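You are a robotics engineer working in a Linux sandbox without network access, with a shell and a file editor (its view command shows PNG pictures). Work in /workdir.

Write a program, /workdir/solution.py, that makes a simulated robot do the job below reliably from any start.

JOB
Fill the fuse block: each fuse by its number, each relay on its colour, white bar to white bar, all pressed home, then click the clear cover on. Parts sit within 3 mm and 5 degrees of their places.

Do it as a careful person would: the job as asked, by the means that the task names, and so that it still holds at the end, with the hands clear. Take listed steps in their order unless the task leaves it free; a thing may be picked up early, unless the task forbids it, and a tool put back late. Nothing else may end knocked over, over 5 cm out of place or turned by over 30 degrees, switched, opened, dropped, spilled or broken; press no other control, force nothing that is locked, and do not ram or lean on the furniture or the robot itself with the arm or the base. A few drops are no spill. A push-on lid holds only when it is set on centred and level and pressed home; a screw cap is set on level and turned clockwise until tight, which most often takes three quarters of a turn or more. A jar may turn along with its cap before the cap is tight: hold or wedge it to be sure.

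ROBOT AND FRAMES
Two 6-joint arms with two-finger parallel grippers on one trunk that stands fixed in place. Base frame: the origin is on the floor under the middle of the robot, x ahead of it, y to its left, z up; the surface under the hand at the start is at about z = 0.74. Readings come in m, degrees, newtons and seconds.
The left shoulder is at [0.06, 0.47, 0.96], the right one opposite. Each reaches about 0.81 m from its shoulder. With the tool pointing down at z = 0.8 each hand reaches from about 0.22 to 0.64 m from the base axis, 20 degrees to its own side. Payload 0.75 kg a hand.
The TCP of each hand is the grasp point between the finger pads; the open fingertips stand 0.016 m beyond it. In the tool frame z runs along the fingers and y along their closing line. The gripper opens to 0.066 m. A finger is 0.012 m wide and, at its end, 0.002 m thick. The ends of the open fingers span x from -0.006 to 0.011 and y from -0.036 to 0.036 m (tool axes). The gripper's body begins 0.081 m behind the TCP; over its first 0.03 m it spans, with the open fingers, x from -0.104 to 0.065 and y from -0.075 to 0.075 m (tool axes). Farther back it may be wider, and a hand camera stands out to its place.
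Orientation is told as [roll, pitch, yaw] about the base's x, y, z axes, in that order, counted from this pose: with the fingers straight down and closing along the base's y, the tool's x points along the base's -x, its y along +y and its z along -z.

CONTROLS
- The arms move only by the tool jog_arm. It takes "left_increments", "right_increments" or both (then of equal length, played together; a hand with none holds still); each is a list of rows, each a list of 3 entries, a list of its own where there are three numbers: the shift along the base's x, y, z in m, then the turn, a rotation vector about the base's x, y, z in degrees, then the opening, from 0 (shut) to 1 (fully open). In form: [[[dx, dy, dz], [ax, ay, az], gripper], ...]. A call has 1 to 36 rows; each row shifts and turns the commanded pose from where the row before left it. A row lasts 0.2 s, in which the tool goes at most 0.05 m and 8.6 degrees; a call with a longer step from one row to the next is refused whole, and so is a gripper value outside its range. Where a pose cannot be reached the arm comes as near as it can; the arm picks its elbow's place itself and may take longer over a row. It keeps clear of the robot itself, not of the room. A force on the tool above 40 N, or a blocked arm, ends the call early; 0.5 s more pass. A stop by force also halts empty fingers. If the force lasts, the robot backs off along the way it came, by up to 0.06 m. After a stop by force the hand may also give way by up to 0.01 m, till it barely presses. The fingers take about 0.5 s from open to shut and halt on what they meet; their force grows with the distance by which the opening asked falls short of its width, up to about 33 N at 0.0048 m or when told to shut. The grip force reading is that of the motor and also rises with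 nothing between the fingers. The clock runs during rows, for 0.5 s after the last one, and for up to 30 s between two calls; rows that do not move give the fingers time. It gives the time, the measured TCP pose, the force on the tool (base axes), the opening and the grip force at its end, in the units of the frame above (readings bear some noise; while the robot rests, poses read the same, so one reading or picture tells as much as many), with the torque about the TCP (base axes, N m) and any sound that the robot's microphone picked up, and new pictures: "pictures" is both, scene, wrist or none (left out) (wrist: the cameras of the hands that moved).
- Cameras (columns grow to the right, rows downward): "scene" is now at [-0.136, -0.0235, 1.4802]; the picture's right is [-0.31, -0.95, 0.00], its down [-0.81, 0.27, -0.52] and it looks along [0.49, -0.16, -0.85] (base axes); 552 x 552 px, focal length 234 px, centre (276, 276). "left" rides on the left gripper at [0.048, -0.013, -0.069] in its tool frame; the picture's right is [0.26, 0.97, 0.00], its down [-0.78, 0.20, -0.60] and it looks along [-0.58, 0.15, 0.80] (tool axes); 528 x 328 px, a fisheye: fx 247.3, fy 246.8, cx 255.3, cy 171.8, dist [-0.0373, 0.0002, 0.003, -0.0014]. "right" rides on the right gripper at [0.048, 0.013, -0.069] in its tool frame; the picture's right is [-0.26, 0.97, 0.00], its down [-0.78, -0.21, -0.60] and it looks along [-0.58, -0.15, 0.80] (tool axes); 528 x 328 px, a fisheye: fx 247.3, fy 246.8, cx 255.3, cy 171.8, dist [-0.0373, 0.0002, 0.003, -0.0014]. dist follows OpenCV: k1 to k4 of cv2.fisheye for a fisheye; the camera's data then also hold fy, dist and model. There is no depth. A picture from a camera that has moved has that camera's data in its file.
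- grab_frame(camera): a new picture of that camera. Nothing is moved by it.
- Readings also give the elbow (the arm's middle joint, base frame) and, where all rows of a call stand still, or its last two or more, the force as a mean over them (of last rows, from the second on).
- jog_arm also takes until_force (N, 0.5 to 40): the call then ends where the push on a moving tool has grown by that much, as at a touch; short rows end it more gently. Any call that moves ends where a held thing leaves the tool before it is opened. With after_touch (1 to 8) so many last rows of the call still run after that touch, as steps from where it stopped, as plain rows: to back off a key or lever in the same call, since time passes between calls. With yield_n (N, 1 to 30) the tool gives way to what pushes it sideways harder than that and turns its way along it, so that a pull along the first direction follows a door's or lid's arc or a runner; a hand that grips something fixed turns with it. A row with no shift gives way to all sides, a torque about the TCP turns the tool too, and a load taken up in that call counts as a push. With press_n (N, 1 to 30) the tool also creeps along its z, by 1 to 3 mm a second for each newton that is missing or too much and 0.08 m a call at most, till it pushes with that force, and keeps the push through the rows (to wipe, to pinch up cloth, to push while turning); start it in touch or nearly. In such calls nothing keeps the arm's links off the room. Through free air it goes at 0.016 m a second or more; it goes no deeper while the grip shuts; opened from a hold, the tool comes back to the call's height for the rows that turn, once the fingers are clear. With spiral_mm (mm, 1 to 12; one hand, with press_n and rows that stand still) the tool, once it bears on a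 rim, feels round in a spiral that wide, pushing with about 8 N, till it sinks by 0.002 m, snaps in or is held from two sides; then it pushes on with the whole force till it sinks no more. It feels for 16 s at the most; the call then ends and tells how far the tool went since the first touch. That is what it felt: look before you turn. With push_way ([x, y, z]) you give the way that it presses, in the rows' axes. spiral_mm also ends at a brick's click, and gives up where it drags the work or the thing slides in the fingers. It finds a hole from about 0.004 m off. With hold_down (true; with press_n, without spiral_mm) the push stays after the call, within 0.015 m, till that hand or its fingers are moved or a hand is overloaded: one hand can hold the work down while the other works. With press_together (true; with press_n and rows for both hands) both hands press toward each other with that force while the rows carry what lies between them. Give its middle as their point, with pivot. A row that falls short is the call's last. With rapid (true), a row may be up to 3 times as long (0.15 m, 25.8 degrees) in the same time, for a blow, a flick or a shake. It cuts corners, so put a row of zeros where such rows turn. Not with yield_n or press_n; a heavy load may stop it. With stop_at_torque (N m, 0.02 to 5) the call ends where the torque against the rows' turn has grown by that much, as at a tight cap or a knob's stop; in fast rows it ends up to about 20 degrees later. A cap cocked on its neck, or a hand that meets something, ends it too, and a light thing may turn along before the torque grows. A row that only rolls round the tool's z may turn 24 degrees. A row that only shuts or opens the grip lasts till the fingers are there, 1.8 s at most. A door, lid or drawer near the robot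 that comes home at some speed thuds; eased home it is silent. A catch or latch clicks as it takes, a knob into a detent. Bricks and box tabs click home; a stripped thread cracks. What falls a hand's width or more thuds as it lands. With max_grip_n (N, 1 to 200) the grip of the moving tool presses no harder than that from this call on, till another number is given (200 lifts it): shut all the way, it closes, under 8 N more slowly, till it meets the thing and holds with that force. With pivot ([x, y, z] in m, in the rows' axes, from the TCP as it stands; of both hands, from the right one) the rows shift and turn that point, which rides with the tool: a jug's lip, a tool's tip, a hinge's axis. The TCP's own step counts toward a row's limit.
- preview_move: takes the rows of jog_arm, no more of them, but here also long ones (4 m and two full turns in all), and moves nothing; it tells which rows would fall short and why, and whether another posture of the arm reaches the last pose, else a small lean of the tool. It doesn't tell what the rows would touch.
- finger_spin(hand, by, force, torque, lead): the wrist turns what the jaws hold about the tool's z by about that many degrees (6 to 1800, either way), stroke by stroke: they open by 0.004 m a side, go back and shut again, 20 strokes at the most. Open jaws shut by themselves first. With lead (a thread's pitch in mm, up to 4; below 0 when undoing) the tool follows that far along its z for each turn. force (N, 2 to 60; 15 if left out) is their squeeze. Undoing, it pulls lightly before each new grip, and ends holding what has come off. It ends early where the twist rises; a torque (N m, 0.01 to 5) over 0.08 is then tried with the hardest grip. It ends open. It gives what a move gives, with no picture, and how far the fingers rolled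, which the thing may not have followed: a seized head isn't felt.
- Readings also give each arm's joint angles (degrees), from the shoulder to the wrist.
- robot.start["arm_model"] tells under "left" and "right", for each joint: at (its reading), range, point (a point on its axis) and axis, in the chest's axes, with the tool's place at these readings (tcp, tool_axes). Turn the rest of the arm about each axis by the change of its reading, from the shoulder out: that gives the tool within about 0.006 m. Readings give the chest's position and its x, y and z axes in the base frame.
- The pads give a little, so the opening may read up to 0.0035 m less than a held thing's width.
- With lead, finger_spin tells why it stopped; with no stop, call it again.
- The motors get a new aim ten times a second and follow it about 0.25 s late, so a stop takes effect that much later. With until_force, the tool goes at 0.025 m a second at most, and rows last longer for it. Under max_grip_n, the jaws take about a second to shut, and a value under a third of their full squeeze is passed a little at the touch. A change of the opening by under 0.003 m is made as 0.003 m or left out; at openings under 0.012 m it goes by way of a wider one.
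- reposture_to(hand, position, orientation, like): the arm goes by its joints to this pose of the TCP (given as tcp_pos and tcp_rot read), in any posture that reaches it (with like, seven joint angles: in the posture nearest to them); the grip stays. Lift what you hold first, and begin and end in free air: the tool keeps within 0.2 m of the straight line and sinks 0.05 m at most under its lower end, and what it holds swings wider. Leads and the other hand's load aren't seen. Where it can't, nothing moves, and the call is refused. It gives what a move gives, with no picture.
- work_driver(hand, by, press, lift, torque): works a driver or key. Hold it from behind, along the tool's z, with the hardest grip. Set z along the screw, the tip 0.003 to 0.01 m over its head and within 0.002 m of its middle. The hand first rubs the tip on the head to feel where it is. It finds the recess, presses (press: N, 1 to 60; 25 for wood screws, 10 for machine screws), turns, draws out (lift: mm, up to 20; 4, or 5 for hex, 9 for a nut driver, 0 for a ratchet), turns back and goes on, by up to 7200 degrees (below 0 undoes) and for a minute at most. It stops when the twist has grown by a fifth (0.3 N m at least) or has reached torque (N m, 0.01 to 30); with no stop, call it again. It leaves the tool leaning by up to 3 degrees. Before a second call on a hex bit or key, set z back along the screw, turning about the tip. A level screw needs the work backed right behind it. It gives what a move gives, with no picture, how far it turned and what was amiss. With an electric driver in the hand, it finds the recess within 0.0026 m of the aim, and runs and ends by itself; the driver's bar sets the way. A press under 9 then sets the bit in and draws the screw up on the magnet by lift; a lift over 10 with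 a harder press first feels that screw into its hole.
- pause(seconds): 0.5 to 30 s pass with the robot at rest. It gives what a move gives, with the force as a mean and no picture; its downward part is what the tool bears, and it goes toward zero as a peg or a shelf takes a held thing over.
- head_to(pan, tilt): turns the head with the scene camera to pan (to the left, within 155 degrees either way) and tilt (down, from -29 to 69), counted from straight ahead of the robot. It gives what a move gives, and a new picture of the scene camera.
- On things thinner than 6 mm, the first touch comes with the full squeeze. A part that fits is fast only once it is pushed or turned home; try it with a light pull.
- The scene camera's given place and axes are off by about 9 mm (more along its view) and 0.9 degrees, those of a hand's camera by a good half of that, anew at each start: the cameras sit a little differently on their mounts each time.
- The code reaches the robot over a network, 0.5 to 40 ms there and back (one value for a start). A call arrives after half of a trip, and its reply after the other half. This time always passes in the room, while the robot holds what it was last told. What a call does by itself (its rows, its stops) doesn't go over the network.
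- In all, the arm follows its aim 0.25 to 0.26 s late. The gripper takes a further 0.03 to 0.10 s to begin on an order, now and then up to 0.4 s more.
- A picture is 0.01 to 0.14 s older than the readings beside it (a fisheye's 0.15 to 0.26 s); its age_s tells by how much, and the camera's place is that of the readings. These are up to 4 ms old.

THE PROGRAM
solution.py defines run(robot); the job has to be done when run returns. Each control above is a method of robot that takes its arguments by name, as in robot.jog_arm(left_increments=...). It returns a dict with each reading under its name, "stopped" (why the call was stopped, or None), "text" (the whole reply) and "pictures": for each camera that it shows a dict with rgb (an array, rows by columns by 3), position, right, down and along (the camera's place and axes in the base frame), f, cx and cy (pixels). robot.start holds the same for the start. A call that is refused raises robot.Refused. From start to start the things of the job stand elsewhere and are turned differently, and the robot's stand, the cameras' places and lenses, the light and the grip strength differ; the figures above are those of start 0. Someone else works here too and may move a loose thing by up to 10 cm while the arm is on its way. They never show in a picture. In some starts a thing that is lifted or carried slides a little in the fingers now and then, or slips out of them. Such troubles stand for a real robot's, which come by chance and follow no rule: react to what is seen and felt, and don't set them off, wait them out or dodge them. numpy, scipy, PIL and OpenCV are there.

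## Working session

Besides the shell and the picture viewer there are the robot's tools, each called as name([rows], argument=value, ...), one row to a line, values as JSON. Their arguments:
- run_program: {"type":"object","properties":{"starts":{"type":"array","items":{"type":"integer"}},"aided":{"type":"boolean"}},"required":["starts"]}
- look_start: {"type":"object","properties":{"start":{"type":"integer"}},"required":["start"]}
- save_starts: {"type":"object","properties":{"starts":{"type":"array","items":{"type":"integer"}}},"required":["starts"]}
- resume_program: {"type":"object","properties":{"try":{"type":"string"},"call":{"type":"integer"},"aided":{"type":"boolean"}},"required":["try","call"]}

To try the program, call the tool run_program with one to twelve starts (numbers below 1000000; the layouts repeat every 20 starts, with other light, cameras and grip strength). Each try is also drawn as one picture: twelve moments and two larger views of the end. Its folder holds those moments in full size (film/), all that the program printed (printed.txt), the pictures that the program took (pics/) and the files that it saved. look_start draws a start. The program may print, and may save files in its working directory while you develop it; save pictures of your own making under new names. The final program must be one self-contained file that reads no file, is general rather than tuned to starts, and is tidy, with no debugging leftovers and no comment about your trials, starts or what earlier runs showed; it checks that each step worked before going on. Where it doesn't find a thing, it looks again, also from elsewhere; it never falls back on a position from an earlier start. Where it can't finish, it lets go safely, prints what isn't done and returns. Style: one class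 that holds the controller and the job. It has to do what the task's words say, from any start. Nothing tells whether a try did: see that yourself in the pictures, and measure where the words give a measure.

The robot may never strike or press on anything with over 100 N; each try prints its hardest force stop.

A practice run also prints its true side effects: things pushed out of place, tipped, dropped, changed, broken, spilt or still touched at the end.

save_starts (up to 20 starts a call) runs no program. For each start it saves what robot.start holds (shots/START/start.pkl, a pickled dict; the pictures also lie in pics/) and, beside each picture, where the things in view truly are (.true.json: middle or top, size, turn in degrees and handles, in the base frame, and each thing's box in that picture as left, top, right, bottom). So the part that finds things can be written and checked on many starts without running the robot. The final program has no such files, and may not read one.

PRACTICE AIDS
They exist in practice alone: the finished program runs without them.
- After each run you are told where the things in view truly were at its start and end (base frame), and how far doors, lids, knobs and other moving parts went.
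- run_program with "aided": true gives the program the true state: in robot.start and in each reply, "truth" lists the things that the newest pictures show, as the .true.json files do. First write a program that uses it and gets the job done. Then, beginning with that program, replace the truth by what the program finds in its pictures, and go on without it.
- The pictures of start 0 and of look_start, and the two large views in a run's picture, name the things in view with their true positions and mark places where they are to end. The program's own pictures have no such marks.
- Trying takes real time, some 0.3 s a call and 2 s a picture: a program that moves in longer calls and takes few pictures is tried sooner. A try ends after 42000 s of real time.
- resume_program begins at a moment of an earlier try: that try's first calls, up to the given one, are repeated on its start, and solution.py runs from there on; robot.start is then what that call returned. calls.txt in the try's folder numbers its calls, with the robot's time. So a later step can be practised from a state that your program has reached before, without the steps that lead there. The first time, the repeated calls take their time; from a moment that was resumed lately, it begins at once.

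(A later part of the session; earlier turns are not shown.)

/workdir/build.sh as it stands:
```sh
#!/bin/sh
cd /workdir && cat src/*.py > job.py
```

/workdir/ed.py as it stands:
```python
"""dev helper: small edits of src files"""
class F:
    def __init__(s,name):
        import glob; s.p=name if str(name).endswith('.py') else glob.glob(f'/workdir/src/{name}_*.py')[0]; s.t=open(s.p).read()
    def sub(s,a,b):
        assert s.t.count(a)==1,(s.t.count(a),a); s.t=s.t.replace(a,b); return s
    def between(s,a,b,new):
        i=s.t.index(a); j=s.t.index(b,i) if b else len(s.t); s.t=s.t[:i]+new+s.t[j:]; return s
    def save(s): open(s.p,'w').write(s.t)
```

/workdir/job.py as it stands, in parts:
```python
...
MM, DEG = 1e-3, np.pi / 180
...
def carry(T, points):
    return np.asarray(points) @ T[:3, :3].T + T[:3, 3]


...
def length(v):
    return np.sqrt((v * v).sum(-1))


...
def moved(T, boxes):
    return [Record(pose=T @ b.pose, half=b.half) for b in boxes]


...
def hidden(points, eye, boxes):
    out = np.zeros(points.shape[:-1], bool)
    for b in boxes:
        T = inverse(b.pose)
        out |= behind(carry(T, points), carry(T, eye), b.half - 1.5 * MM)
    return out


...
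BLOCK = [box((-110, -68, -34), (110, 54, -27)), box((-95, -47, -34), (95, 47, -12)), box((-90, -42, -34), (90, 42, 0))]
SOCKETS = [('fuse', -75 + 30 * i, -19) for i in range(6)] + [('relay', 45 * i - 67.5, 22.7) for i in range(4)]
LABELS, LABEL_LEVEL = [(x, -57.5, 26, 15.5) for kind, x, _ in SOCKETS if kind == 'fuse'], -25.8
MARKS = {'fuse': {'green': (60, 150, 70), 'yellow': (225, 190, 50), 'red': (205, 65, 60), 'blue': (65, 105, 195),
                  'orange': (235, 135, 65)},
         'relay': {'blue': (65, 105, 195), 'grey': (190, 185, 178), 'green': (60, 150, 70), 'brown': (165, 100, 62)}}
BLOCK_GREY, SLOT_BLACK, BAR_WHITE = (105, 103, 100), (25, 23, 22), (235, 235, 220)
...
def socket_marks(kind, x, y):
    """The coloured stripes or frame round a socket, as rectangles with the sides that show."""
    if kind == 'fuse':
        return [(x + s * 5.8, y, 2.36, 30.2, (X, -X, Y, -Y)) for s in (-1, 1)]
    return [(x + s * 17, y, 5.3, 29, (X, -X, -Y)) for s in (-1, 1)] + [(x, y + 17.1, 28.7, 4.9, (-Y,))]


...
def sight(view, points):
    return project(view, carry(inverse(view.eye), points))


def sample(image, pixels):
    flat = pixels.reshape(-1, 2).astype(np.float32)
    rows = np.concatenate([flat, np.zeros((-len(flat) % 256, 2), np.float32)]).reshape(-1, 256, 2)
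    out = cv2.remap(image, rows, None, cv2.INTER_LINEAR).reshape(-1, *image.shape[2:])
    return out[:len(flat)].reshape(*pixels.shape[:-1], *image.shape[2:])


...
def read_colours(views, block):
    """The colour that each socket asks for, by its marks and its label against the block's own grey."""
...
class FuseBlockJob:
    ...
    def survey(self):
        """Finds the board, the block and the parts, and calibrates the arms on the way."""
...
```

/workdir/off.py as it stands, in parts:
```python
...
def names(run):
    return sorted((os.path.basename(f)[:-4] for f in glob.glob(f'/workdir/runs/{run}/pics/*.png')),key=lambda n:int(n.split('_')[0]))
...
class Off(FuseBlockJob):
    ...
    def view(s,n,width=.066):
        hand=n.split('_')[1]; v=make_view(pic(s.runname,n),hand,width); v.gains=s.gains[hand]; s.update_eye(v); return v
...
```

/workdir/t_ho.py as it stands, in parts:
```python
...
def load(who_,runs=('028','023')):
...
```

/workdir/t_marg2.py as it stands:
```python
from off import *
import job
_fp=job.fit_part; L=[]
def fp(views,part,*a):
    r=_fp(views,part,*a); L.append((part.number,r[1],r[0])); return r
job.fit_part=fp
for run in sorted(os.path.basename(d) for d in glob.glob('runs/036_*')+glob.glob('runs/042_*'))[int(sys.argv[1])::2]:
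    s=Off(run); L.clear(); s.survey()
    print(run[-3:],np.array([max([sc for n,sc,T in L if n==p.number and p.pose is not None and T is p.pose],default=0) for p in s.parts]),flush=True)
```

run_program(starts=[217,218,219,220,224,225,227,233,242,243,246,261])

```text
start 217: the program ran to its end; ended at 1425 s after 929 calls; force stops 0; side effects: none; picture: runs/046_start217/film.png
truly, at the start (base frame, m): fuse block middle [0.391, -0.153, 0.769], turned -94.0 degrees; blue cube relay middle [0.428, 0.148, 0.772], turned -89.0 degrees; grey cube relay middle [0.43, 0.048, 0.772], turned -89.0 degrees; green cube relay middle [0.427, 0.198, 0.772], turned 1.0 degrees; brown cube relay middle [0.429, 0.098, 0.772], turned -179.0 degrees; thirty amp fuse middle [0.352, 0.24, 0.753], turned 89.0 degrees; twenty amp fuse middle [0.379, 0.098, 0.756], turned 118.0 degrees; fifty amp fuse middle [0.382, 0.043, 0.756], turned -175.0 degrees; sixty amp fuse middle [0.333, 0.2, 0.771], turned -89.0 degrees; twenty amp fuse middle [0.336, 0.045, 0.771], turned -89.0 degrees; forty amp fuse middle [0.334, 0.138, 0.771], turned -89.0 degrees; clear fuse cover middle [0.423, -0.396, 0.784], turned -5.0 degrees; blue work board middle [0.388, -0.111, 0.753], turned -89.0 degrees; sponge middle [0.565, 0.14, 0.756]; spliced wire with shrink sleeve middle [0.572, 0.025, 0.743], turned -76.0 degrees; lithium cell middle [0.552, -0.1, 0.749], turned -78.0 degrees
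truly, at the end (base frame, m): fuse block middle [0.391, -0.153, 0.769], turned -94.0 degrees; blue cube relay middle [0.425, -0.088, 0.794], turned -94.0 degrees; grey cube relay middle [0.422, -0.133, 0.794], turned -94.0 degrees; green cube relay middle [0.419, -0.178, 0.794], turned -93.0 degrees; brown cube relay middle [0.416, -0.223, 0.794], turned -94.0 degrees; thirty amp fuse middle [0.383, -0.078, 0.791], turned 86.0 degrees; twenty amp fuse middle [0.381, -0.108, 0.791], turned 86.0 degrees; fifty amp fuse middle [0.38, -0.138, 0.791], turned 86.0 degrees; sixty amp fuse middle [0.378, -0.168, 0.791], turned 86.0 degrees; twenty amp fuse middle [0.376, -0.198, 0.791], turned 86.0 degrees; forty amp fuse middle [0.374, -0.228, 0.791], turned 86.0 degrees; clear fuse cover middle [0.399, -0.154, 0.804], turned 86.0 degrees; red test probe middle [0.55, -0.31, 0.745], turned -90.0 degrees; black test probe middle [0.574, -0.31, 0.745], turned -90.0 degrees; blue work board middle [0.388, -0.111, 0.753], turned -89.0 degrees; multimeter knob middle [0.591, -0.2, 0.776], turned to 0.0 degrees (shut 0.0, open 120.0)
truly, parts that move: multimeter knob turns from 0 (shut) to 120 (open) degrees: 0 at the start, 0 to 0 on the way, 0 at the end
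The block is filled and covered.

start 218: the program ran to its end; ended at 1229 s after 763 calls; force stops 0; side effects: none; picture: runs/046_start218/film.png
truly, at the start (base frame, m): fuse block middle [0.346, -0.16, 0.769], turned -88.0 degrees; blue cube relay middle [0.379, 0.099, 0.772], turned -88.0 degrees; grey cube relay middle [0.468, -0.003, 0.754], turned 159.0 degrees; green cube relay middle [0.424, 0.181, 0.766], turned 13.0 degrees; brown cube relay middle [0.423, 0.027, 0.766], turned 7.0 degrees; thirty amp fuse middle [0.285, 0.119, 0.771], turned -88.0 degrees; twenty amp fuse middle [0.287, 0.057, 0.771], turned -88.0 degrees; fifty amp fuse middle [0.288, 0.026, 0.771], turned -88.0 degrees; sixty amp fuse middle [0.328, 0.268, 0.744], turned -33.0 degrees; twenty amp fuse middle [0.289, -0.004, 0.771], turned -88.0 degrees; forty amp fuse middle [0.286, 0.088, 0.771], turned -88.0 degrees; clear fuse cover middle [0.368, -0.409, 0.784], turned -73.0 degrees; blue work board middle [0.342, -0.16, 0.753], turned -88.0 degrees; sponge middle [0.515, 0.09, 0.756]; lithium cell middle [0.502, -0.15, 0.749], turned -78.0 degrees; multimeter knob middle [0.541, -0.25, 0.776], turned to 0.0 degrees (shut 0.0, open 120.0)
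truly, at the end (base frame, m): fuse block middle [0.345, -0.16, 0.769], turned -88.0 degrees; blue cube relay middle [0.373, -0.092, 0.794], turned -88.0 degrees; grey cube relay middle [0.374, -0.137, 0.794], turned -88.0 degrees; green cube relay middle [0.376, -0.182, 0.794], turned -88.0 degrees; brown cube relay middle [0.377, -0.227, 0.794], turned -88.0 degrees; thirty amp fuse middle [0.33, -0.086, 0.791], turned 92.0 degrees; twenty amp fuse middle [0.331, -0.116, 0.791], turned -88.0 degrees; fifty amp fuse middle [0.332, -0.146, 0.791], turned -88.0 degrees; sixty amp fuse middle [0.333, -0.176, 0.791], turned 92.0 degrees; twenty amp fuse middle [0.334, -0.206, 0.791], turned -88.0 degrees; forty amp fuse middle [0.335, -0.236, 0.791], turned -88.0 degrees; clear fuse cover middle [0.353, -0.16, 0.804], turned 92.0 degrees; red test probe middle [0.5, -0.36, 0.745], turned -90.0 degrees; black test probe middle [0.524, -0.36, 0.745], turned -90.0 degrees; multimeter knob middle [0.541, -0.25, 0.776], turned to 0.0 degrees (shut 0.0, open 120.0); usb hub middle [0.515, 0.49, 0.749], turned -90.0 degrees
truly, parts that move: multimeter knob turns from 0 (shut) to 120 (open) degrees: 0 at the start, 0 to 0 on the way, 0 at the end
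The block is filled and covered.

start 219: the program ran to its end; ended at 3163 s after 1578 calls; force stops 2, the hardest at 42 N; side effects: none; picture: runs/046_start219/film.png
truly, at the start (base frame, m): fuse block middle [0.352, -0.19, 0.769], turned -90.0 degrees; blue cube relay middle [0.394, 0.068, 0.772], turned -90.0 degrees; grey cube relay middle [0.484, -0.06, 0.754], turned 51.0 degrees; green cube relay middle [0.448, 0.183, 0.754], turned -94.0 degrees; brown cube relay middle [0.394, 0.018, 0.772], turned 180.0 degrees; thirty amp fuse middle [0.325, 0.169, 0.751], turned 53.0 degrees; twenty amp fuse middle [0.3, 0.029, 0.771], turned -90.0 degrees; fifty amp fuse middle [0.3, -0.002, 0.771], turned -90.0 degrees; sixty amp fuse middle [0.3, 0.188, 0.744], turned -28.0 degrees; twenty amp fuse middle [0.3, -0.033, 0.771], turned -90.0 degrees; forty amp fuse middle [0.3, 0.06, 0.771], turned -90.0 degrees; clear fuse cover middle [0.376, -0.424, 0.784], turned -109.0 degrees; blue work board middle [0.348, -0.19, 0.753], turned -90.0 degrees; sponge middle [0.515, 0.04, 0.756]; spliced wire with shrink sleeve middle [0.522, -0.075, 0.743], turned -76.0 degrees; lithium cell middle [0.502, -0.2, 0.749], turned -78.0 degrees
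truly, at the end (base frame, m): fuse block middle [0.352, -0.19, 0.769], turned -90.0 degrees; blue cube relay middle [0.382, -0.123, 0.794], turned -90.0 degrees; grey cube relay middle [0.382, -0.168, 0.794], turned -90.0 degrees; green cube relay middle [0.381, -0.213, 0.794], turned -89.0 degrees; brown cube relay middle [0.381, -0.258, 0.794], turned -90.0 degrees; thirty amp fuse middle [0.34, -0.115, 0.791], turned 90.0 degrees; twenty amp fuse middle [0.34, -0.235, 0.791], turned -90.0 degrees; fifty amp fuse middle [0.34, -0.175, 0.791], turned -90.0 degrees; sixty amp fuse middle [0.34, -0.205, 0.791], turned 90.0 degrees; twenty amp fuse middle [0.34, -0.265, 0.791], turned -90.0 degrees; forty amp fuse middle [0.3, 0.06, 0.771], turned -90.0 degrees; clear fuse cover middle [0.376, -0.424, 0.784], turned -109.0 degrees; red test probe middle [0.5, -0.41, 0.745], turned -90.0 degrees; black test probe middle [0.524, -0.41, 0.745], turned -90.0 degrees; memory stick middle [0.515, 0.468, 0.775], turned -90.0 degrees; multimeter knob middle [0.541, -0.3, 0.776], turned to 0.0 degrees (shut 0.0, open 120.0)
truly, parts that move: multimeter knob turns from 0 (shut) to 120 (open) degrees: 0 at the start, 0 to 0 on the way, 0 at the end
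Setback: the yellow fuse did not click home.
Setback: something lies where the grey relay was to be laid down.
Setback: the yellow fuse is not where it was.
Setback: the green relay did not find its socket.
Setback: not found: yellow fuse.
Setback: the yellow fuse is not where it was.
Setback: not found: yellow fuse.
Setback: the yellow fuse is not where it was.
Setback: not found: yellow fuse.
Setback: not found: yellow fuse.
Setback: not found: yellow fuse.
Setback: the yellow fuse is not where it was.
Setback: not found: yellow fuse.
Setback: not found: yellow fuse.
Setback: the yellow fuse is not where it was.
Setback: not found: yellow fuse.
Setback: not found: yellow fuse.
Setback: the yellow fuse is not where it was.
Setback: not found: yellow fuse.
Setback: the yellow fuse is not where it was.
Setback: not found: yellow fuse.
Setback: the yellow fuse is not where it was.
Setback: not found: yellow fuse.
Setback: not found: yellow fuse.
Setback: the yellow fuse is not where it was.
Setback: not found: yellow fuse.
Setback: the yellow fuse is not where it was.
Setback: not found: yellow fuse.
Setback: the yellow fuse is not where it was.
Setback: not found: yellow fuse.
Not in place: yellow fuse, cover

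start 220: the program ran to its end; ended at 933 s after 617 calls; force stops 0; side effects: none; picture: runs/046_start220/film.png
truly, at the start (base frame, m): fuse block middle [0.336, -0.255, 0.769], turned -89.0 degrees; blue cube relay middle [0.374, 0.004, 0.772], turned -89.0 degrees; grey cube relay middle [0.451, -0.1, 0.754], turned -27.0 degrees; green cube relay middle [0.412, 0.136, 0.754], turned -30.0 degrees; brown cube relay middle [0.375, -0.046, 0.772], turned -179.0 degrees; thirty amp fuse middle [0.258, 0.123, 0.744], turned -95.0 degrees; twenty amp fuse middle [0.28, -0.037, 0.771], turned -89.0 degrees; fifty amp fuse middle [0.281, -0.068, 0.771], turned -89.0 degrees; sixty amp fuse middle [0.25, 0.193, 0.744], turned 113.0 degrees; twenty amp fuse middle [0.282, -0.099, 0.771], turned -89.0 degrees; forty amp fuse middle [0.28, -0.006, 0.771], turned -89.0 degrees; clear fuse cover middle [0.342, -0.503, 0.784], turned -99.0 degrees; multimeter knob middle [0.541, -0.35, 0.776], turned to 0.0 degrees (shut 0.0, open 120.0); multimeter middle [0.555, -0.355, 0.754], turned -90.0 degrees; lithium cell middle [0.502, -0.25, 0.749], turned -78.0 degrees; red test probe middle [0.5, -0.46, 0.745], turned -90.0 degrees
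truly, at the end (base frame, m): fuse block middle [0.336, -0.255, 0.769], turned -89.0 degrees; blue cube relay middle [0.365, -0.187, 0.794], turned -88.0 degrees; grey cube relay middle [0.366, -0.232, 0.794], turned -88.0 degrees; green cube relay middle [0.366, -0.277, 0.794], turned -89.0 degrees; brown cube relay middle [0.367, -0.322, 0.794], turned -88.0 degrees; thirty amp fuse middle [0.323, -0.18, 0.791], turned 91.0 degrees; twenty amp fuse middle [0.323, -0.21, 0.791], turned -89.0 degrees; fifty amp fuse middle [0.324, -0.24, 0.791], turned -89.0 degrees; sixty amp fuse middle [0.324, -0.27, 0.791], turned 91.0 degrees; twenty amp fuse middle [0.325, -0.3, 0.791], turned -89.0 degrees; forty amp fuse middle [0.325, -0.33, 0.791], turned -89.0 degrees; clear fuse cover middle [0.344, -0.255, 0.804], turned -89.0 degrees; blue work board middle [0.332, -0.255, 0.753], turned -89.0 degrees; red test probe middle [0.5, -0.46, 0.745], turned -90.0 degrees; multimeter knob middle [0.541, -0.35, 0.776], turned to 0.0 degrees (shut 0.0, open 120.0); memory stick middle [0.515, 0.418, 0.775], turned -90.0 degrees
truly, parts that move: multimeter knob turns from 0 (shut) to 120 (open) degrees: 0 at the start, 0 to 0 on the way, 0 at the end
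The block is filled and covered.

start 224: the program ran to its end; ended at 1204 s after 766 calls; force stops 0; side effects: none; picture: runs/046_start224/film.png
truly, at the start (base frame, m): fuse block middle [0.349, -0.161, 0.769], turned -89.0 degrees; blue cube relay middle [0.457, 0.167, 0.761], turned 44.0 degrees; grey cube relay middle [0.473, -0.044, 0.754], turned -2.0 degrees; green cube relay middle [0.376, 0.211, 0.754], turned 132.0 degrees; brown cube relay middle [0.428, 0.012, 0.766], turned 3.0 degrees; thirty amp fuse middle [0.291, 0.119, 0.771], turned -89.0 degrees; twenty amp fuse middle [0.292, 0.057, 0.771], turned -89.0 degrees; fifty amp fuse middle [0.293, 0.026, 0.771], turned -89.0 degrees; sixty amp fuse middle [0.272, 0.225, 0.744], turned 98.0 degrees; twenty amp fuse middle [0.294, -0.005, 0.771], turned -89.0 degrees; forty amp fuse middle [0.292, 0.088, 0.771], turned -89.0 degrees; clear fuse cover middle [0.348, -0.413, 0.784], turned 84.0 degrees; blue work board middle [0.345, -0.161, 0.753], turned -89.0 degrees; lithium cell middle [0.502, -0.15, 0.749], turned -78.0 degrees; multimeter knob middle [0.541, -0.25, 0.776], turned to 0.0 degrees (shut 0.0, open 120.0); sponge middle [0.515, 0.09, 0.756]
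truly, at the end (base frame, m): fuse block middle [0.348, -0.162, 0.769], turned -89.0 degrees; blue cube relay middle [0.377, -0.093, 0.794], turned -89.0 degrees; grey cube relay middle [0.378, -0.138, 0.794], turned -89.0 degrees; green cube relay middle [0.379, -0.184, 0.794], turned -89.0 degrees; brown cube relay middle [0.379, -0.229, 0.794], turned -89.0 degrees; thirty amp fuse middle [0.334, -0.087, 0.791], turned 91.0 degrees; twenty amp fuse middle [0.335, -0.117, 0.791], turned 91.0 degrees; fifty amp fuse middle [0.336, -0.147, 0.791], turned -89.0 degrees; sixty amp fuse middle [0.336, -0.177, 0.791], turned 91.0 degrees; twenty amp fuse middle [0.337, -0.207, 0.791], turned -89.0 degrees; forty amp fuse middle [0.337, -0.237, 0.791], turned 91.0 degrees; clear fuse cover middle [0.356, -0.161, 0.804], turned 91.0 degrees; red test probe middle [0.5, -0.36, 0.745], turned -90.0 degrees; black test probe middle [0.524, -0.36, 0.745], turned -90.0 degrees; usb hub middle [0.515, 0.49, 0.749], turned -90.0 degrees; multimeter knob middle [0.541, -0.25, 0.776], turned to 0.0 degrees (shut 0.0, open 120.0)
truly, parts that move: multimeter knob turns from 0 (shut) to 120 (open) degrees: 0 at the start, 0 to 0 on the way, 0 at the end
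The block is filled and covered.

start 225: the program ran to its end; ended at 1022 s after 638 calls; force stops 0; side effects: none; picture: runs/046_start225/film.png
truly, at the start (base frame, m): fuse block middle [0.349, -0.31, 0.769], turned -90.0 degrees; blue cube relay middle [0.41, 0.044, 0.763], turned 90.0 degrees; grey cube relay middle [0.462, -0.166, 0.754], turned 115.0 degrees; green cube relay middle [0.437, 0.085, 0.754], turned -53.0 degrees; brown cube relay middle [0.391, -0.102, 0.772], turned -180.0 degrees; thirty amp fuse middle [0.296, -0.029, 0.771], turned -90.0 degrees; twenty amp fuse middle [0.297, -0.091, 0.771], turned -90.0 degrees; fifty amp fuse middle [0.297, -0.122, 0.771], turned -90.0 degrees; sixty amp fuse middle [0.317, 0.079, 0.744], turned 137.0 degrees; twenty amp fuse middle [0.297, -0.153, 0.771], turned -90.0 degrees; forty amp fuse middle [0.296, -0.06, 0.771], turned -90.0 degrees; clear fuse cover middle [0.346, -0.547, 0.784], turned -90.0 degrees; sponge middle [0.515, -0.06, 0.756]; blue work board middle [0.345, -0.31, 0.753], turned -90.0 degrees; multimeter knob middle [0.541, -0.4, 0.776], turned to 0.0 degrees (shut 0.0, open 120.0); spliced wire with shrink sleeve middle [0.522, -0.175, 0.743], turned -76.0 degrees
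truly, at the end (base frame, m): fuse block middle [0.348, -0.311, 0.769], turned -90.0 degrees; blue cube relay middle [0.378, -0.243, 0.794], turned -90.0 degrees; grey cube relay middle [0.378, -0.288, 0.794], turned -90.0 degrees; green cube relay middle [0.379, -0.333, 0.794], turned -89.0 degrees; brown cube relay middle [0.379, -0.378, 0.794], turned -91.0 degrees; thirty amp fuse middle [0.336, -0.236, 0.791], turned -90.0 degrees; twenty amp fuse middle [0.336, -0.266, 0.791], turned -90.0 degrees; fifty amp fuse middle [0.336, -0.296, 0.791], turned -90.0 degrees; sixty amp fuse middle [0.336, -0.326, 0.791], turned 90.0 degrees; twenty amp fuse middle [0.336, -0.356, 0.791], turned -90.0 degrees; forty amp fuse middle [0.336, -0.386, 0.791], turned -90.0 degrees; clear fuse cover middle [0.356, -0.31, 0.804], turned 90.0 degrees; blue work board middle [0.345, -0.31, 0.753], turned -90.0 degrees; memory stick middle [0.515, 0.368, 0.775], turned -90.0 degrees; multimeter knob middle [0.541, -0.4, 0.776], turned to 0.0 degrees (shut 0.0, open 120.0); lithium cell middle [0.502, -0.3, 0.749], turned -78.0 degrees
truly, parts that move: multimeter knob turns from 0 (shut) to 120 (open) degrees: 0 at the start, 0 to 0 on the way, 0 at the end
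Setback: the fingers did not shut on the right thing.
The block is filled and covered.

start 227: the program ran to its end; ended at 1438 s after 916 calls; force stops 0; side effects: none; picture: runs/046_start227/film.png
truly, at the start (base frame, m): fuse block middle [0.346, -0.125, 0.769], turned -91.0 degrees; blue cube relay middle [0.392, 0.133, 0.772], turned -91.0 degrees; grey cube relay middle [0.484, -0.024, 0.754], turned 8.0 degrees; green cube relay middle [0.463, 0.187, 0.759], turned 11.0 degrees; brown cube relay middle [0.391, 0.083, 0.772], turned 179.0 degrees; thirty amp fuse middle [0.298, 0.157, 0.771], turned -91.0 degrees; twenty amp fuse middle [0.297, 0.095, 0.771], turned -91.0 degrees; fifty amp fuse middle [0.297, 0.064, 0.771], turned -91.0 degrees; sixty amp fuse middle [0.337, 0.202, 0.756], turned -71.0 degrees; twenty amp fuse middle [0.296, 0.033, 0.771], turned -91.0 degrees; forty amp fuse middle [0.298, 0.126, 0.771], turned -91.0 degrees; clear fuse cover middle [0.339, -0.362, 0.784], turned -91.0 degrees; blue work board middle [0.342, -0.125, 0.753], turned -91.0 degrees; lithium cell middle [0.502, -0.15, 0.749], turned -78.0 degrees; multimeter knob middle [0.541, -0.25, 0.776], turned to 0.0 degrees (shut 0.0, open 120.0); multimeter middle [0.555, -0.255, 0.754], turned -90.0 degrees
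truly, at the end (base frame, m): fuse block middle [0.346, -0.125, 0.769], turned -91.0 degrees; blue cube relay middle [0.377, -0.058, 0.794], turned -91.0 degrees; grey cube relay middle [0.376, -0.103, 0.794], turned -91.0 degrees; green cube relay middle [0.375, -0.148, 0.794], turned -91.0 degrees; brown cube relay middle [0.375, -0.193, 0.794], turned -91.0 degrees; thirty amp fuse middle [0.335, -0.05, 0.791], turned -91.0 degrees; twenty amp fuse middle [0.334, -0.08, 0.791], turned 89.0 degrees; fifty amp fuse middle [0.334, -0.11, 0.791], turned 89.0 degrees; sixty amp fuse middle [0.333, -0.14, 0.791], turned 89.0 degrees; twenty amp fuse middle [0.333, -0.17, 0.791], turned -91.0 degrees; forty amp fuse middle [0.332, -0.2, 0.791], turned 89.0 degrees; clear fuse cover middle [0.354, -0.125, 0.804], turned -91.0 degrees; red test probe middle [0.5, -0.36, 0.745], turned -90.0 degrees; black test probe middle [0.524, -0.36, 0.745], turned -90.0 degrees; multimeter knob middle [0.541, -0.25, 0.776], turned to 0.0 degrees (shut 0.0, open 120.0); usb hub middle [0.515, 0.49, 0.749], turned -90.0 degrees
truly, parts that move: multimeter knob turns from 0 (shut) to 120 (open) degrees: 0 at the start, 0 to 0 on the way, 0 at the end
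The block is filled and covered.

start 233: the program ran to its end; ended at 1580 s after 1067 calls; force stops 0; side effects: none; picture: runs/046_start233/film.png
truly, at the start (base frame, m): fuse block middle [0.43, -0.132, 0.769], turned -78.0 degrees; blue cube relay middle [0.442, 0.15, 0.772], turned -90.0 degrees; grey cube relay middle [0.524, 0.068, 0.754], turned -63.0 degrees; green cube relay middle [0.513, 0.238, 0.761], turned -22.0 degrees; brown cube relay middle [0.442, 0.1, 0.772], turned 180.0 degrees; thirty amp fuse middle [0.349, 0.173, 0.771], turned -90.0 degrees; twenty amp fuse middle [0.389, 0.101, 0.756], turned 76.0 degrees; fifty amp fuse middle [0.393, 0.031, 0.756], turned 64.0 degrees; sixty amp fuse middle [0.349, 0.204, 0.771], turned -90.0 degrees; twenty amp fuse middle [0.348, 0.049, 0.771], turned -90.0 degrees; forty amp fuse middle [0.348, 0.142, 0.771], turned -90.0 degrees; clear fuse cover middle [0.406, -0.396, 0.784], turned -81.0 degrees; blue work board middle [0.395, -0.108, 0.753], turned -90.0 degrees; sponge middle [0.565, 0.14, 0.756]; lithium cell middle [0.552, -0.1, 0.749], turned -78.0 degrees; multimeter knob middle [0.591, -0.2, 0.776], turned to 0.0 degrees (shut 0.0, open 120.0)
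truly, at the end (base frame, m): fuse block middle [0.429, -0.133, 0.769], turned -78.0 degrees; blue cube relay middle [0.444, -0.061, 0.794], turned -77.0 degrees; grey cube relay middle [0.454, -0.104, 0.794], turned -78.0 degrees; green cube relay middle [0.463, -0.148, 0.794], turned -78.0 degrees; brown cube relay middle [0.473, -0.192, 0.794], turned -77.0 degrees; thirty amp fuse middle [0.401, -0.062, 0.791], turned 102.0 degrees; twenty amp fuse middle [0.427, -0.179, 0.791], turned 102.0 degrees; fifty amp fuse middle [0.414, -0.121, 0.791], turned 102.0 degrees; sixty amp fuse middle [0.421, -0.15, 0.791], turned 102.0 degrees; twenty amp fuse middle [0.408, -0.091, 0.791], turned 102.0 degrees; forty amp fuse middle [0.433, -0.209, 0.791], turned 102.0 degrees; clear fuse cover middle [0.437, -0.131, 0.804], turned -78.0 degrees; red test probe middle [0.55, -0.31, 0.745], turned -90.0 degrees; black test probe middle [0.574, -0.31, 0.745], turned -90.0 degrees; memory stick middle [0.565, 0.568, 0.775], turned -90.0 degrees; usb hub middle [0.565, 0.54, 0.749], turned -90.0 degrees
truly, parts that move: multimeter knob turns from 0 (shut) to 120 (open) degrees: 0 at the start, 0 to 0 on the way, 0 at the end
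The pictures leave a doubt about the orange fuse; it is checked by touch.
The pictures leave a doubt about the grey relay; it is checked by touch.
The pictures leave a doubt about the brown relay; it is checked by touch.
The block is filled and covered.

start 242: the program ran to its end; ended at 1165 s after 709 calls; force stops 2, the hardest at 51 N; side effects: none; picture: runs/046_start242/film.png
truly, at the start (base frame, m): fuse block middle [0.288, -0.208, 0.769], turned -90.0 degrees; blue cube relay middle [0.328, 0.05, 0.772], turned -90.0 degrees; grey cube relay middle [0.329, -0.05, 0.772], turned -90.0 degrees; green cube relay middle [0.367, 0.111, 0.766], turned -138.0 degrees; brown cube relay middle [0.328, 0.0, 0.772], turned -180.0 degrees; thirty amp fuse middle [0.384, 0.193, 0.744], turned -176.0 degrees; twenty amp fuse middle [0.234, 0.011, 0.771], turned -90.0 degrees; fifty amp fuse middle [0.234, -0.02, 0.771], turned -90.0 degrees; sixty amp fuse middle [0.233, 0.104, 0.771], turned -90.0 degrees; twenty amp fuse middle [0.254, -0.059, 0.771], turned 41.0 degrees; forty amp fuse middle [0.234, 0.042, 0.771], turned -90.0 degrees; clear fuse cover middle [0.286, -0.445, 0.784], turned -90.0 degrees; sponge middle [0.465, 0.04, 0.756]; spliced wire with shrink sleeve middle [0.472, -0.075, 0.743], turned -76.0 degrees; scrap basin middle [0.595, 0.21, 0.791], turned -90.0 degrees; multimeter knob middle [0.491, -0.3, 0.776], turned to 0.0 degrees (shut 0.0, open 120.0)
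truly, at the end (base frame, m): fuse block middle [0.288, -0.208, 0.769], turned -90.0 degrees; blue cube relay middle [0.317, -0.141, 0.794], turned -90.0 degrees; grey cube relay middle [0.318, -0.186, 0.794], turned -90.0 degrees; green cube relay middle [0.318, -0.231, 0.794], turned -90.0 degrees; brown cube relay middle [0.318, -0.276, 0.794], turned -90.0 degrees; thirty amp fuse middle [0.275, -0.134, 0.791], turned 90.0 degrees; twenty amp fuse middle [0.275, -0.164, 0.791], turned -90.0 degrees; fifty amp fuse middle [0.276, -0.194, 0.791], turned -90.0 degrees; sixty amp fuse middle [0.276, -0.224, 0.791], turned 90.0 degrees; twenty amp fuse middle [0.276, -0.254, 0.791], turned -90.0 degrees; forty amp fuse middle [0.276, -0.284, 0.791], turned -90.0 degrees; clear fuse cover middle [0.296, -0.208, 0.804], turned -89.0 degrees; red test probe middle [0.45, -0.41, 0.745], turned -90.0 degrees; black test probe middle [0.474, -0.41, 0.745], turned -90.0 degrees; multimeter knob middle [0.491, -0.3, 0.776], turned to 0.0 degrees (shut 0.0, open 120.0); usb hub middle [0.465, 0.44, 0.749], turned -90.0 degrees
truly, parts that move: multimeter knob turns from 0 (shut) to 120 (open) degrees: 0 at the start, 0 to 0 on the way, 0 at the end
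Setback: the cover did not click home.
The block is filled and covered.

start 243: the program ran to its end; ended at 1125 s after 711 calls; force stops 0; side effects: none; picture: runs/046_start243/film.png
truly, at the start (base frame, m): fuse block middle [0.388, -0.202, 0.769], turned -89.0 degrees; blue cube relay middle [0.424, 0.057, 0.772], turned -89.0 degrees; grey cube relay middle [0.426, -0.043, 0.772], turned -89.0 degrees; green cube relay middle [0.423, 0.213, 0.754], turned 95.0 degrees; brown cube relay middle [0.425, 0.007, 0.772], turned -179.0 degrees; thirty amp fuse middle [0.352, 0.118, 0.77], turned -3.0 degrees; twenty amp fuse middle [0.331, 0.016, 0.771], turned -89.0 degrees; fifty amp fuse middle [0.332, -0.015, 0.771], turned -89.0 degrees; sixty amp fuse middle [0.477, 0.209, 0.744], turned -61.0 degrees; twenty amp fuse middle [0.332, -0.046, 0.771], turned -89.0 degrees; forty amp fuse middle [0.33, 0.047, 0.771], turned -89.0 degrees; clear fuse cover middle [0.389, -0.439, 0.784], turned -89.0 degrees; sponge middle [0.565, 0.04, 0.756]; blue work board middle [0.384, -0.202, 0.753], turned -89.0 degrees; spliced wire with shrink sleeve middle [0.572, -0.075, 0.743], turned -76.0 degrees; lithium cell middle [0.552, -0.2, 0.749], turned -78.0 degrees
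truly, at the end (base frame, m): fuse block middle [0.387, -0.202, 0.769], turned -89.0 degrees; blue cube relay middle [0.416, -0.134, 0.794], turned -88.0 degrees; grey cube relay middle [0.417, -0.179, 0.794], turned -89.0 degrees; green cube relay middle [0.418, -0.224, 0.794], turned -89.0 degrees; brown cube relay middle [0.419, -0.269, 0.794], turned -89.0 degrees; thirty amp fuse middle [0.374, -0.128, 0.791], turned -89.0 degrees; twenty amp fuse middle [0.374, -0.158, 0.791], turned -89.0 degrees; fifty amp fuse middle [0.375, -0.188, 0.791], turned -89.0 degrees; sixty amp fuse middle [0.376, -0.218, 0.791], turned 91.0 degrees; twenty amp fuse middle [0.376, -0.248, 0.791], turned -89.0 degrees; forty amp fuse middle [0.377, -0.278, 0.791], turned 91.0 degrees; clear fuse cover middle [0.395, -0.202, 0.804], turned -89.0 degrees; blue work board middle [0.384, -0.202, 0.753], turned -89.0 degrees; red test probe middle [0.55, -0.41, 0.745], turned -90.0 degrees; black test probe middle [0.574, -0.41, 0.745], turned -90.0 degrees; multimeter knob middle [0.591, -0.3, 0.776], turned to 0.0 degrees (shut 0.0, open 120.0)
truly, parts that move: multimeter knob turns from 0 (shut) to 120 (open) degrees: 0 at the start, 0 to 0 on the way, 0 at the end
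Setback: the blue fuse is not where it was.
The block is filled and covered.

start 246: the program ran to its end; ended at 1285 s after 780 calls; force stops 0; side effects: none; picture: runs/046_start246/film.png
truly, at the start (base frame, m): fuse block middle [0.284, -0.209, 0.769], turned -91.0 degrees; blue cube relay middle [0.329, 0.049, 0.772], turned -91.0 degrees; grey cube relay middle [0.327, -0.051, 0.772], turned -91.0 degrees; green cube relay middle [0.347, 0.174, 0.758], turned 113.0 degrees; brown cube relay middle [0.328, -0.001, 0.772], turned 179.0 degrees; thirty amp fuse middle [0.226, 0.144, 0.752], turned 90.0 degrees; twenty amp fuse middle [0.234, 0.011, 0.771], turned -91.0 degrees; fifty amp fuse middle [0.234, -0.02, 0.771], turned -91.0 degrees; sixty amp fuse middle [0.247, 0.241, 0.744], turned -46.0 degrees; twenty amp fuse middle [0.233, -0.051, 0.771], turned -91.0 degrees; forty amp fuse middle [0.274, 0.073, 0.756], turned 87.0 degrees; clear fuse cover middle [0.303, -0.449, 0.784], turned 174.0 degrees; blue work board middle [0.28, -0.209, 0.753], turned -91.0 degrees; multimeter knob middle [0.491, -0.3, 0.776], turned to 0.0 degrees (shut 0.0, open 120.0); lithium cell middle [0.452, -0.2, 0.749], turned -78.0 degrees; sponge middle [0.465, 0.04, 0.756]
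truly, at the end (base frame, m): fuse block middle [0.283, -0.21, 0.769], turned -91.0 degrees; blue cube relay middle [0.314, -0.143, 0.794], turned -92.0 degrees; grey cube relay middle [0.313, -0.187, 0.794], turned -91.0 degrees; green cube relay middle [0.313, -0.233, 0.794], turned -90.0 degrees; brown cube relay middle [0.313, -0.277, 0.794], turned -91.0 degrees; thirty amp fuse middle [0.272, -0.134, 0.791], turned 89.0 degrees; twenty amp fuse middle [0.272, -0.164, 0.791], turned -91.0 degrees; fifty amp fuse middle [0.271, -0.194, 0.791], turned -91.0 degrees; sixty amp fuse middle [0.271, -0.224, 0.791], turned 89.0 degrees; twenty amp fuse middle [0.271, -0.254, 0.791], turned -91.0 degrees; forty amp fuse middle [0.27, -0.284, 0.791], turned 89.0 degrees; clear fuse cover middle [0.291, -0.21, 0.804], turned -91.0 degrees; red test probe middle [0.45, -0.41, 0.745], turned -90.0 degrees; black test probe middle [0.474, -0.41, 0.745], turned -90.0 degrees; multimeter knob middle [0.491, -0.3, 0.776], turned to 0.0 degrees (shut 0.0, open 120.0); usb hub middle [0.465, 0.44, 0.749], turned -90.0 degrees
truly, parts that move: multimeter knob turns from 0 (shut) to 120 (open) degrees: 0 at the start, 0 to 0 on the way, 0 at the end
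Setback: the left arm does not reach there.
Setback: the left arm does not reach there.
Setback: the left arm does not reach there.
The block is filled and covered.

start 261: the program ran to its end; ended at 914 s after 608 calls; force stops 0; side effects: none; picture: runs/046_start261/film.png
truly, at the start (base frame, m): fuse block middle [0.285, -0.193, 0.769], turned -89.0 degrees; blue cube relay middle [0.323, 0.065, 0.772], turned -89.0 degrees; grey cube relay middle [0.325, -0.035, 0.772], turned -89.0 degrees; green cube relay middle [0.348, 0.177, 0.759], turned 120.0 degrees; brown cube relay middle [0.324, 0.015, 0.772], turned -179.0 degrees; thirty amp fuse middle [0.209, 0.175, 0.744], turned 93.0 degrees; twenty amp fuse middle [0.23, 0.025, 0.771], turned -89.0 degrees; fifty amp fuse middle [0.23, -0.006, 0.771], turned -89.0 degrees; sixty amp fuse middle [0.349, 0.265, 0.744], turned 17.0 degrees; twenty amp fuse middle [0.231, -0.037, 0.771], turned -89.0 degrees; forty amp fuse middle [0.23, 0.056, 0.771], turned -89.0 degrees; clear fuse cover middle [0.285, -0.43, 0.784], turned -89.0 degrees; blue work board middle [0.281, -0.193, 0.753], turned -89.0 degrees; sponge middle [0.465, 0.04, 0.756]; lithium cell middle [0.452, -0.2, 0.749], turned -78.0 degrees; multimeter knob middle [0.491, -0.3, 0.776], turned to 0.0 degrees (shut 0.0, open 120.0)
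truly, at the end (base frame, m): fuse block middle [0.284, -0.194, 0.769], turned -89.0 degrees; blue cube relay middle [0.314, -0.126, 0.794], turned -89.0 degrees; grey cube relay middle [0.314, -0.171, 0.794], turned -89.0 degrees; green cube relay middle [0.315, -0.216, 0.794], turned -89.0 degrees; brown cube relay middle [0.316, -0.261, 0.794], turned -89.0 degrees; thirty amp fuse middle [0.271, -0.119, 0.791], turned 91.0 degrees; twenty amp fuse middle [0.272, -0.149, 0.791], turned -89.0 degrees; fifty amp fuse middle [0.272, -0.179, 0.791], turned -89.0 degrees; sixty amp fuse middle [0.273, -0.209, 0.791], turned 91.0 degrees; twenty amp fuse middle [0.273, -0.239, 0.791], turned -89.0 degrees; forty amp fuse middle [0.273, -0.269, 0.791], turned -89.0 degrees; clear fuse cover middle [0.292, -0.194, 0.804], turned -89.0 degrees; red test probe middle [0.45, -0.41, 0.745], turned -90.0 degrees; black test probe middle [0.474, -0.41, 0.745], turned -90.0 degrees; multimeter knob middle [0.491, -0.3, 0.776], turned to 0.0 degrees (shut 0.0, open 120.0); usb hub middle [0.465, 0.44, 0.749], turned -90.0 degrees
truly, parts that move: multimeter knob turns from 0 (shut) to 120 (open) degrees: 0 at the start, 0 to 0 on the way, 0 at the end
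The block is filled and covered.
```

```bash
cd /workdir; grep -n "def read_colours" -A32 job.py; cat > t_rc.py <<'E'
from off import *
s=Off('046_start219'); s.find_parts=lambda *a:None; s.survey(); print([p.name for p in s.parts], s.gains)
N=[n for n in names('046_start219') if n.endswith('right')][1:5]
cv2.imwrite('v/m219.png',np.vstack([np.hstack([cv2.imread(f'runs/046_start219/pics/{n}.png') for n in N[k:k+2]]) for k in (0,2)]))
E
python3 t_rc.py
```

```text
577:def read_colours(views, block):
578-    """The colour that each socket asks for, by its marks and its label against the block's own grey."""
579-    def tint(rgb, grey):
580-        step = np.log(np.add(rgb, 15.) / np.add(grey, 15.))
581-        return step - step.mean(-1, keepdims=True)
582-
583-    def seen(view, places):
584-        points = carry(block, np.array(places) * MM)
585-        pixels, open_to_view = sight(view, points), ~hidden(points, view.eye[:3, 3], moved(block, BLOCK[1:]))
586-        return sample(view.rgb, pixels)[sample(view.clear, pixels) * open_to_view > 0]
587-
588-    colours = []
589-    for k, (kind, x, y) in enumerate(SOCKETS):
590-        marks = [(a, b + t * h, 0) for a, b, _, h, _ in socket_marks(kind, x, y) for t in (-.3, -.1, .1, .3)]
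591-        marks += [(a + s * 11, b + t, LABEL_LEVEL) for a, b, *_ in LABELS[k:k + 1]
592-                  for s in (-1, 1) for t in range(-5, 6)]
593-        plain = [(x + s * 11, y + t, 0) for s in (-1, 1) for t in (-10, -7, 7, 10)]
594-        tints = [row for view in views if len(seen(view, plain)) > 2
595-                 for row in tint(seen(view, marks), np.median(seen(view, plain), 0))]
596-        if len(tints) < 12:
597-            raise RuntimeError('the colours on the block cannot be read')
598-        known = tint(list(MARKS[kind].values()), BLOCK_GREY)
599-        shown, known = (t / (length(t)[..., None] + .1) for t in (np.mean(tints, 0), known))
600-        colours.append(list(MARKS[kind])[length(known - shown).argmin()])
601-    return colours
602-
603-
604-# ------------------------------------------------------------------------------------------------------ fitting bodies
605-
606-def stiffness(ups, sideways, upward, tilt, yaw):
607-    """How firmly bodies keep to their poses, from the upward way in each one's frame and spreads in mm and degrees."""
608-    up, out = ups[:, :, None] * ups[:, None], np.zeros((len(ups), 6, 6))
609-    out[:, :3, :3] = (np.eye(3) - up) / (sideways * MM) ** 2 + up / (upward * MM) ** 2
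['green fuse', 'yellow fuse', 'red fuse', 'blue fuse', 'yellow fuse', 'yellow fuse', 'blue relay', 'grey relay', 'green relay', 'brown relay'] {'right': array([1.04, 1.  , 0.98]), 'left': array([1.02, 1.  , 0.97])}
```

View /workdir/v/m219.png

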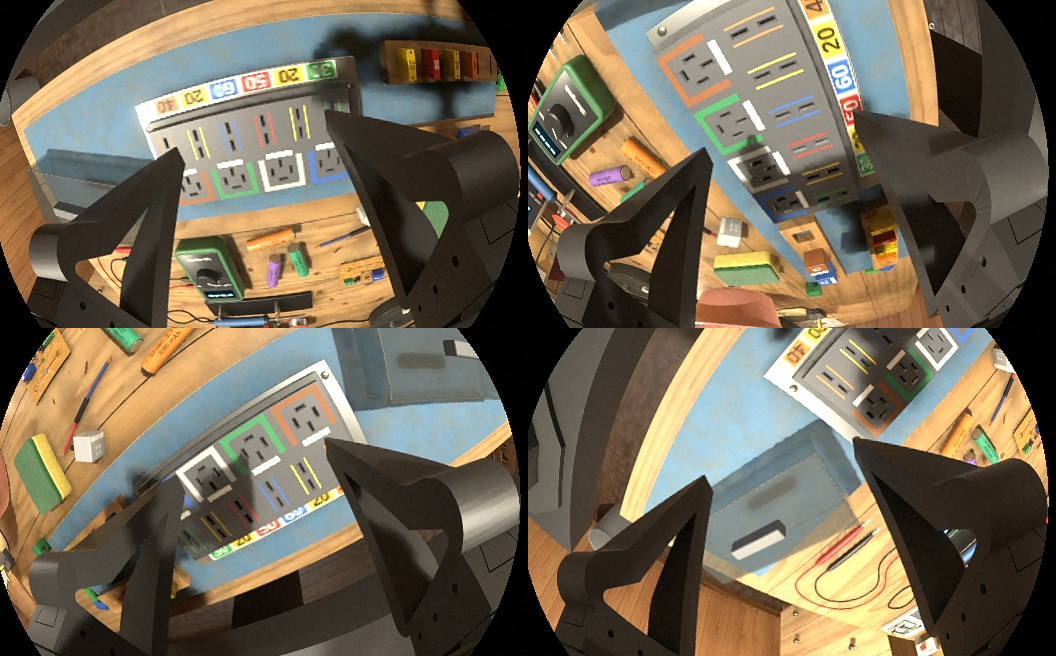

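```bash
cd /workdir && cat > t_rc2.py <<'E'
from off import *
import job
class Got(Exception): pass
def grab(views,block): raise Got(views,block)
job.read_colours=grab
os.makedirs('v/rc',exist_ok=True)
runs=sorted(os.path.basename(d) for p in ('033','035','036','040','042','046') for d in glob.glob(f'runs/{p}_*'))
for run in runs[int(sys.argv[1])::2]:
    if os.path.exists(f'v/rc/{run}.pkl'): continue
    try: Off(run).survey()
    except Got as g: pickle.dump(([Record(**{**vars(v),'maps':{}}) for v in g.args[0]],g.args[1]),open(f'v/rc/{run}.pkl','wb'))
    except Exception as e: print(run,repr(e))
E
(timeout 570 python3 t_rc2.py 0 & timeout 570 python3 t_rc2.py 1; wait); ls v/rc | wc -l
```

```text
66
```

```bash
cd /workdir && cat > t_rc3.py <<'E'
from off import *
from scipy.optimize import linear_sum_assignment
TRUE='green yellow red blue yellow orange blue grey green brown'.split()
def costs(views,block,sat):
    def tint(rgb, grey):
        step = np.log(np.add(rgb, 15.) / np.add(grey, 15.))
        return step - step.mean(-1, keepdims=True)
    def seen(view, places):
        points = carry(block, np.array(places) * MM)
        pixels, open_to_view = sight(view, points), ~hidden(points, view.eye[:3, 3], moved(block, BLOCK[1:]))
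        return sample(view.rgb, pixels)[sample(view.clear, pixels) * open_to_view > 0]
    out=[];ns=[]
    for k, (kind, x, y) in enumerate(SOCKETS):
        marks = [(a, b + t * h, 0) for a, b, _, h, _ in socket_marks(kind, x, y) for t in (-.3, -.1, .1, .3)]
        marks += [(a + s * 11, b + t, LABEL_LEVEL) for a, b, *_ in LABELS[k:k + 1] for s in (-1, 1) for t in range(-5, 6)]
        plain = [(x + s * 11, y + t, 0) for s in (-1, 1) for t in (-10, -7, 7, 10)]
        rows=[(t,1 if c.max()<sat else .1) for view in views if len(seen(view, plain)) > 2 for c in seen(view,marks) for t in [tint(c,np.median(seen(view, plain), 0))]]
        tints,w=map(np.array,zip(*rows))
        known = tint(list(MARKS[kind].values()), BLOCK_GREY)
        shown, known = (t / (length(t)[..., None] + .1) for t in (np.average(tints, 0,w), known))
        out.append(dict(zip(MARKS[kind],length(known-shown))))
    return out
for sat in (999,245):
    single=[];joint=[]
    for f in sorted(glob.glob('v/rc/*.pkl')):
        C=costs(*pickle.load(open(f,'rb')),sat)
        single.append((min(min(v for n,v in c.items() if n!=t)-c[t] for c,t in zip(C,TRUE)),f[-7:-4]))
        joint.append((min(C[i][TRUE[j]]**2+C[j][TRUE[i]]**2-C[i][TRUE[i]]**2-C[j][TRUE[j]]**2 for i in range(10) for j in range(i) if (i<6)==(j<6) and TRUE[i]!=TRUE[j]),f[-7:-4]))
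    for L in (single,joint): print(sat,[('%.2f'%a,b) for a,b in sorted(L)[:6]],'med %.2f'%np.median([a for a,b in L]))
E
python3 t_rc3.py
```

```text
999 [('-0.03', '219'), ('0.01', '183'), ('0.05', '184'), ('0.11', '197'), ('0.12', '167'), ('0.12', '217')] med 0.24
999 [('0.13', '219'), ('0.14', '183'), ('0.17', '184'), ('0.17', '167'), ('0.18', '215'), ('0.18', '162')] med 0.20
245 [('0.07', '219'), ('0.12', '183'), ('0.13', '197'), ('0.13', '184'), ('0.14', '217'), ('0.16', '173')] med 0.22
245 [('0.13', '219'), ('0.16', '183'), ('0.17', '184'), ('0.18', '220'), ('0.18', '192'), ('0.18', '212')] med 0.20
```

```bash
cd /workdir && python3 - <<'E'
from ed import F
f=F(3)
f.sub('''    """The colour that each socket asks for, by its marks and its label against the block's own grey."""
''','''    """The colour that each socket asks for, by its marks and its label against the block's own grey.

    Each part of the kit is matched with one socket; overexposed pixels count for little.
    """
''')
f.sub("    colours = []\n    for k, (kind, x, y) in enumerate(SOCKETS):","    known, misfits = tint([MARKS[kind][colour] for kind, colour in KIT], BLOCK_GREY), []\n    for k, (kind, x, y) in enumerate(SOCKETS):")
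f.between("        tints = [row for view in views if len(seen(view, plain)) > 2","    return colours\n","""        pairs = [(rgb, np.median(seen(view, plain), 0))
                 for view in views if len(seen(view, plain)) > 2 for rgb in seen(view, marks)]
        if len(pairs) < 12:
            raise RuntimeError('the colours on the block cannot be read')
        rgb, grey = map(np.array, zip(*pairs))
        shown = np.average(tint(rgb, grey), 0, np.where(rgb.max(1) < 245, 1, .1))
        misfit = length(known / (length(known)[:, None] + .1) - shown / (length(shown) + .1)) ** 2
        misfits.append(np.where([kind == other for other, _ in KIT], misfit, np.inf))
""")
f.sub("    return colours\n","    return [KIT[k][1] for k in linear_sum_assignment(misfits)[1]]\n")
f.save()
F(1).sub("from scipy import ndimage\n","from scipy import ndimage\nfrom scipy.optimize import linear_sum_assignment\n").save()
F(2).sub("BLOCK_GREY, SLOT_BLACK","KIT = [(kind, colour) for kind in MARKS for colour in MARKS[kind]] + [('fuse', 'yellow')]  # two fuses are of 20 A\nBLOCK_GREY, SLOT_BLACK").save()
E
./build.sh; awk 'length>120' job.py; python3 - <<'E'
from off import *
T='green yellow red blue yellow orange blue grey green brown'.split()
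print(sum(read_colours(*pickle.load(open(f,'rb')))==T for f in glob.glob('v/rc/*.pkl')))
E
sed -i "s/glob.glob('runs\/036_\*')+glob.glob('runs\/042_\*')/glob.glob('runs\/046_*')/" t_marg2.py; (python3 t_marg2.py 0 > v/m0.txt 2>&1 & python3 t_marg2.py 1 > v/m1.txt 2>&1; wait); sort v/m0.txt v/m1.txt | cut -c1-100
python3 - <<'E'
from off import *
N=names('046_start242')[-22:]; print([n[:3] for n in N])
ims=[cv2.putText(cv2.imread(f'runs/046_start242/pics/{n}.png'),n[:3],(5,20),0,.7,(255,255,255),2) for n in N]
sel=[ims[k] for k in (5,6,7,11,12,17)]
cv2.imwrite('v/m242.png',cv2.resize(np.vstack([np.hstack(sel[:3]),np.hstack(sel[3:])]),None,fx=.8,fy=.8,interpolation=cv2.INTER_AREA))
E
```

```text
66
217 [1.11 1.09 1.11 0.82 0.92 0.86 1.   0.97 0.99 0.82]
218 [0.71 0.68 0.76 1.05 0.72 0.72 0.91 1.24 1.21 0.9 ]
219 [1.12 0.74 0.79 1.   0.83 0.77 0.91 1.16 1.06 0.9 ]
220 [0.89 0.72 0.85 0.92 0.82 0.8  1.04 1.09 0.98 0.89]
224 [0.69 0.74 0.86 1.1  0.83 0.81 1.13 1.23 1.12 0.85]
225 [0.74 0.72 0.82 1.06 0.84 0.8  0.98 1.09 1.01 0.82]
227 [0.7  0.72 0.82 1.02 0.81 0.81 0.92 1.13 1.15 0.82]
233 [0.68 0.71 1.04 0.76 0.96 0.72 1.01 0.74 0.96 0.79]
242 [1.08 0.66 0.76 0.73 0.76 0.75 0.99 1.16 1.14 0.93]
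243 [0.75 0.69 0.8  1.13 0.79 0.75 0.94 0.94 1.   0.87]
246 [0.93 0.71 0.74 0.93 0.72 1.02 0.98 1.05 0.83 0.89]
261 [1.1  0.74 0.81 1.03 0.79 0.89 1.02 1.07 1.12 0.9 ]
['662', '664', '667', '670', '672', '674', '676', '678', '690', '720', '722', '724', '727', '730', '732', '735', '737', '739', '755', '757', '759', '761']
```

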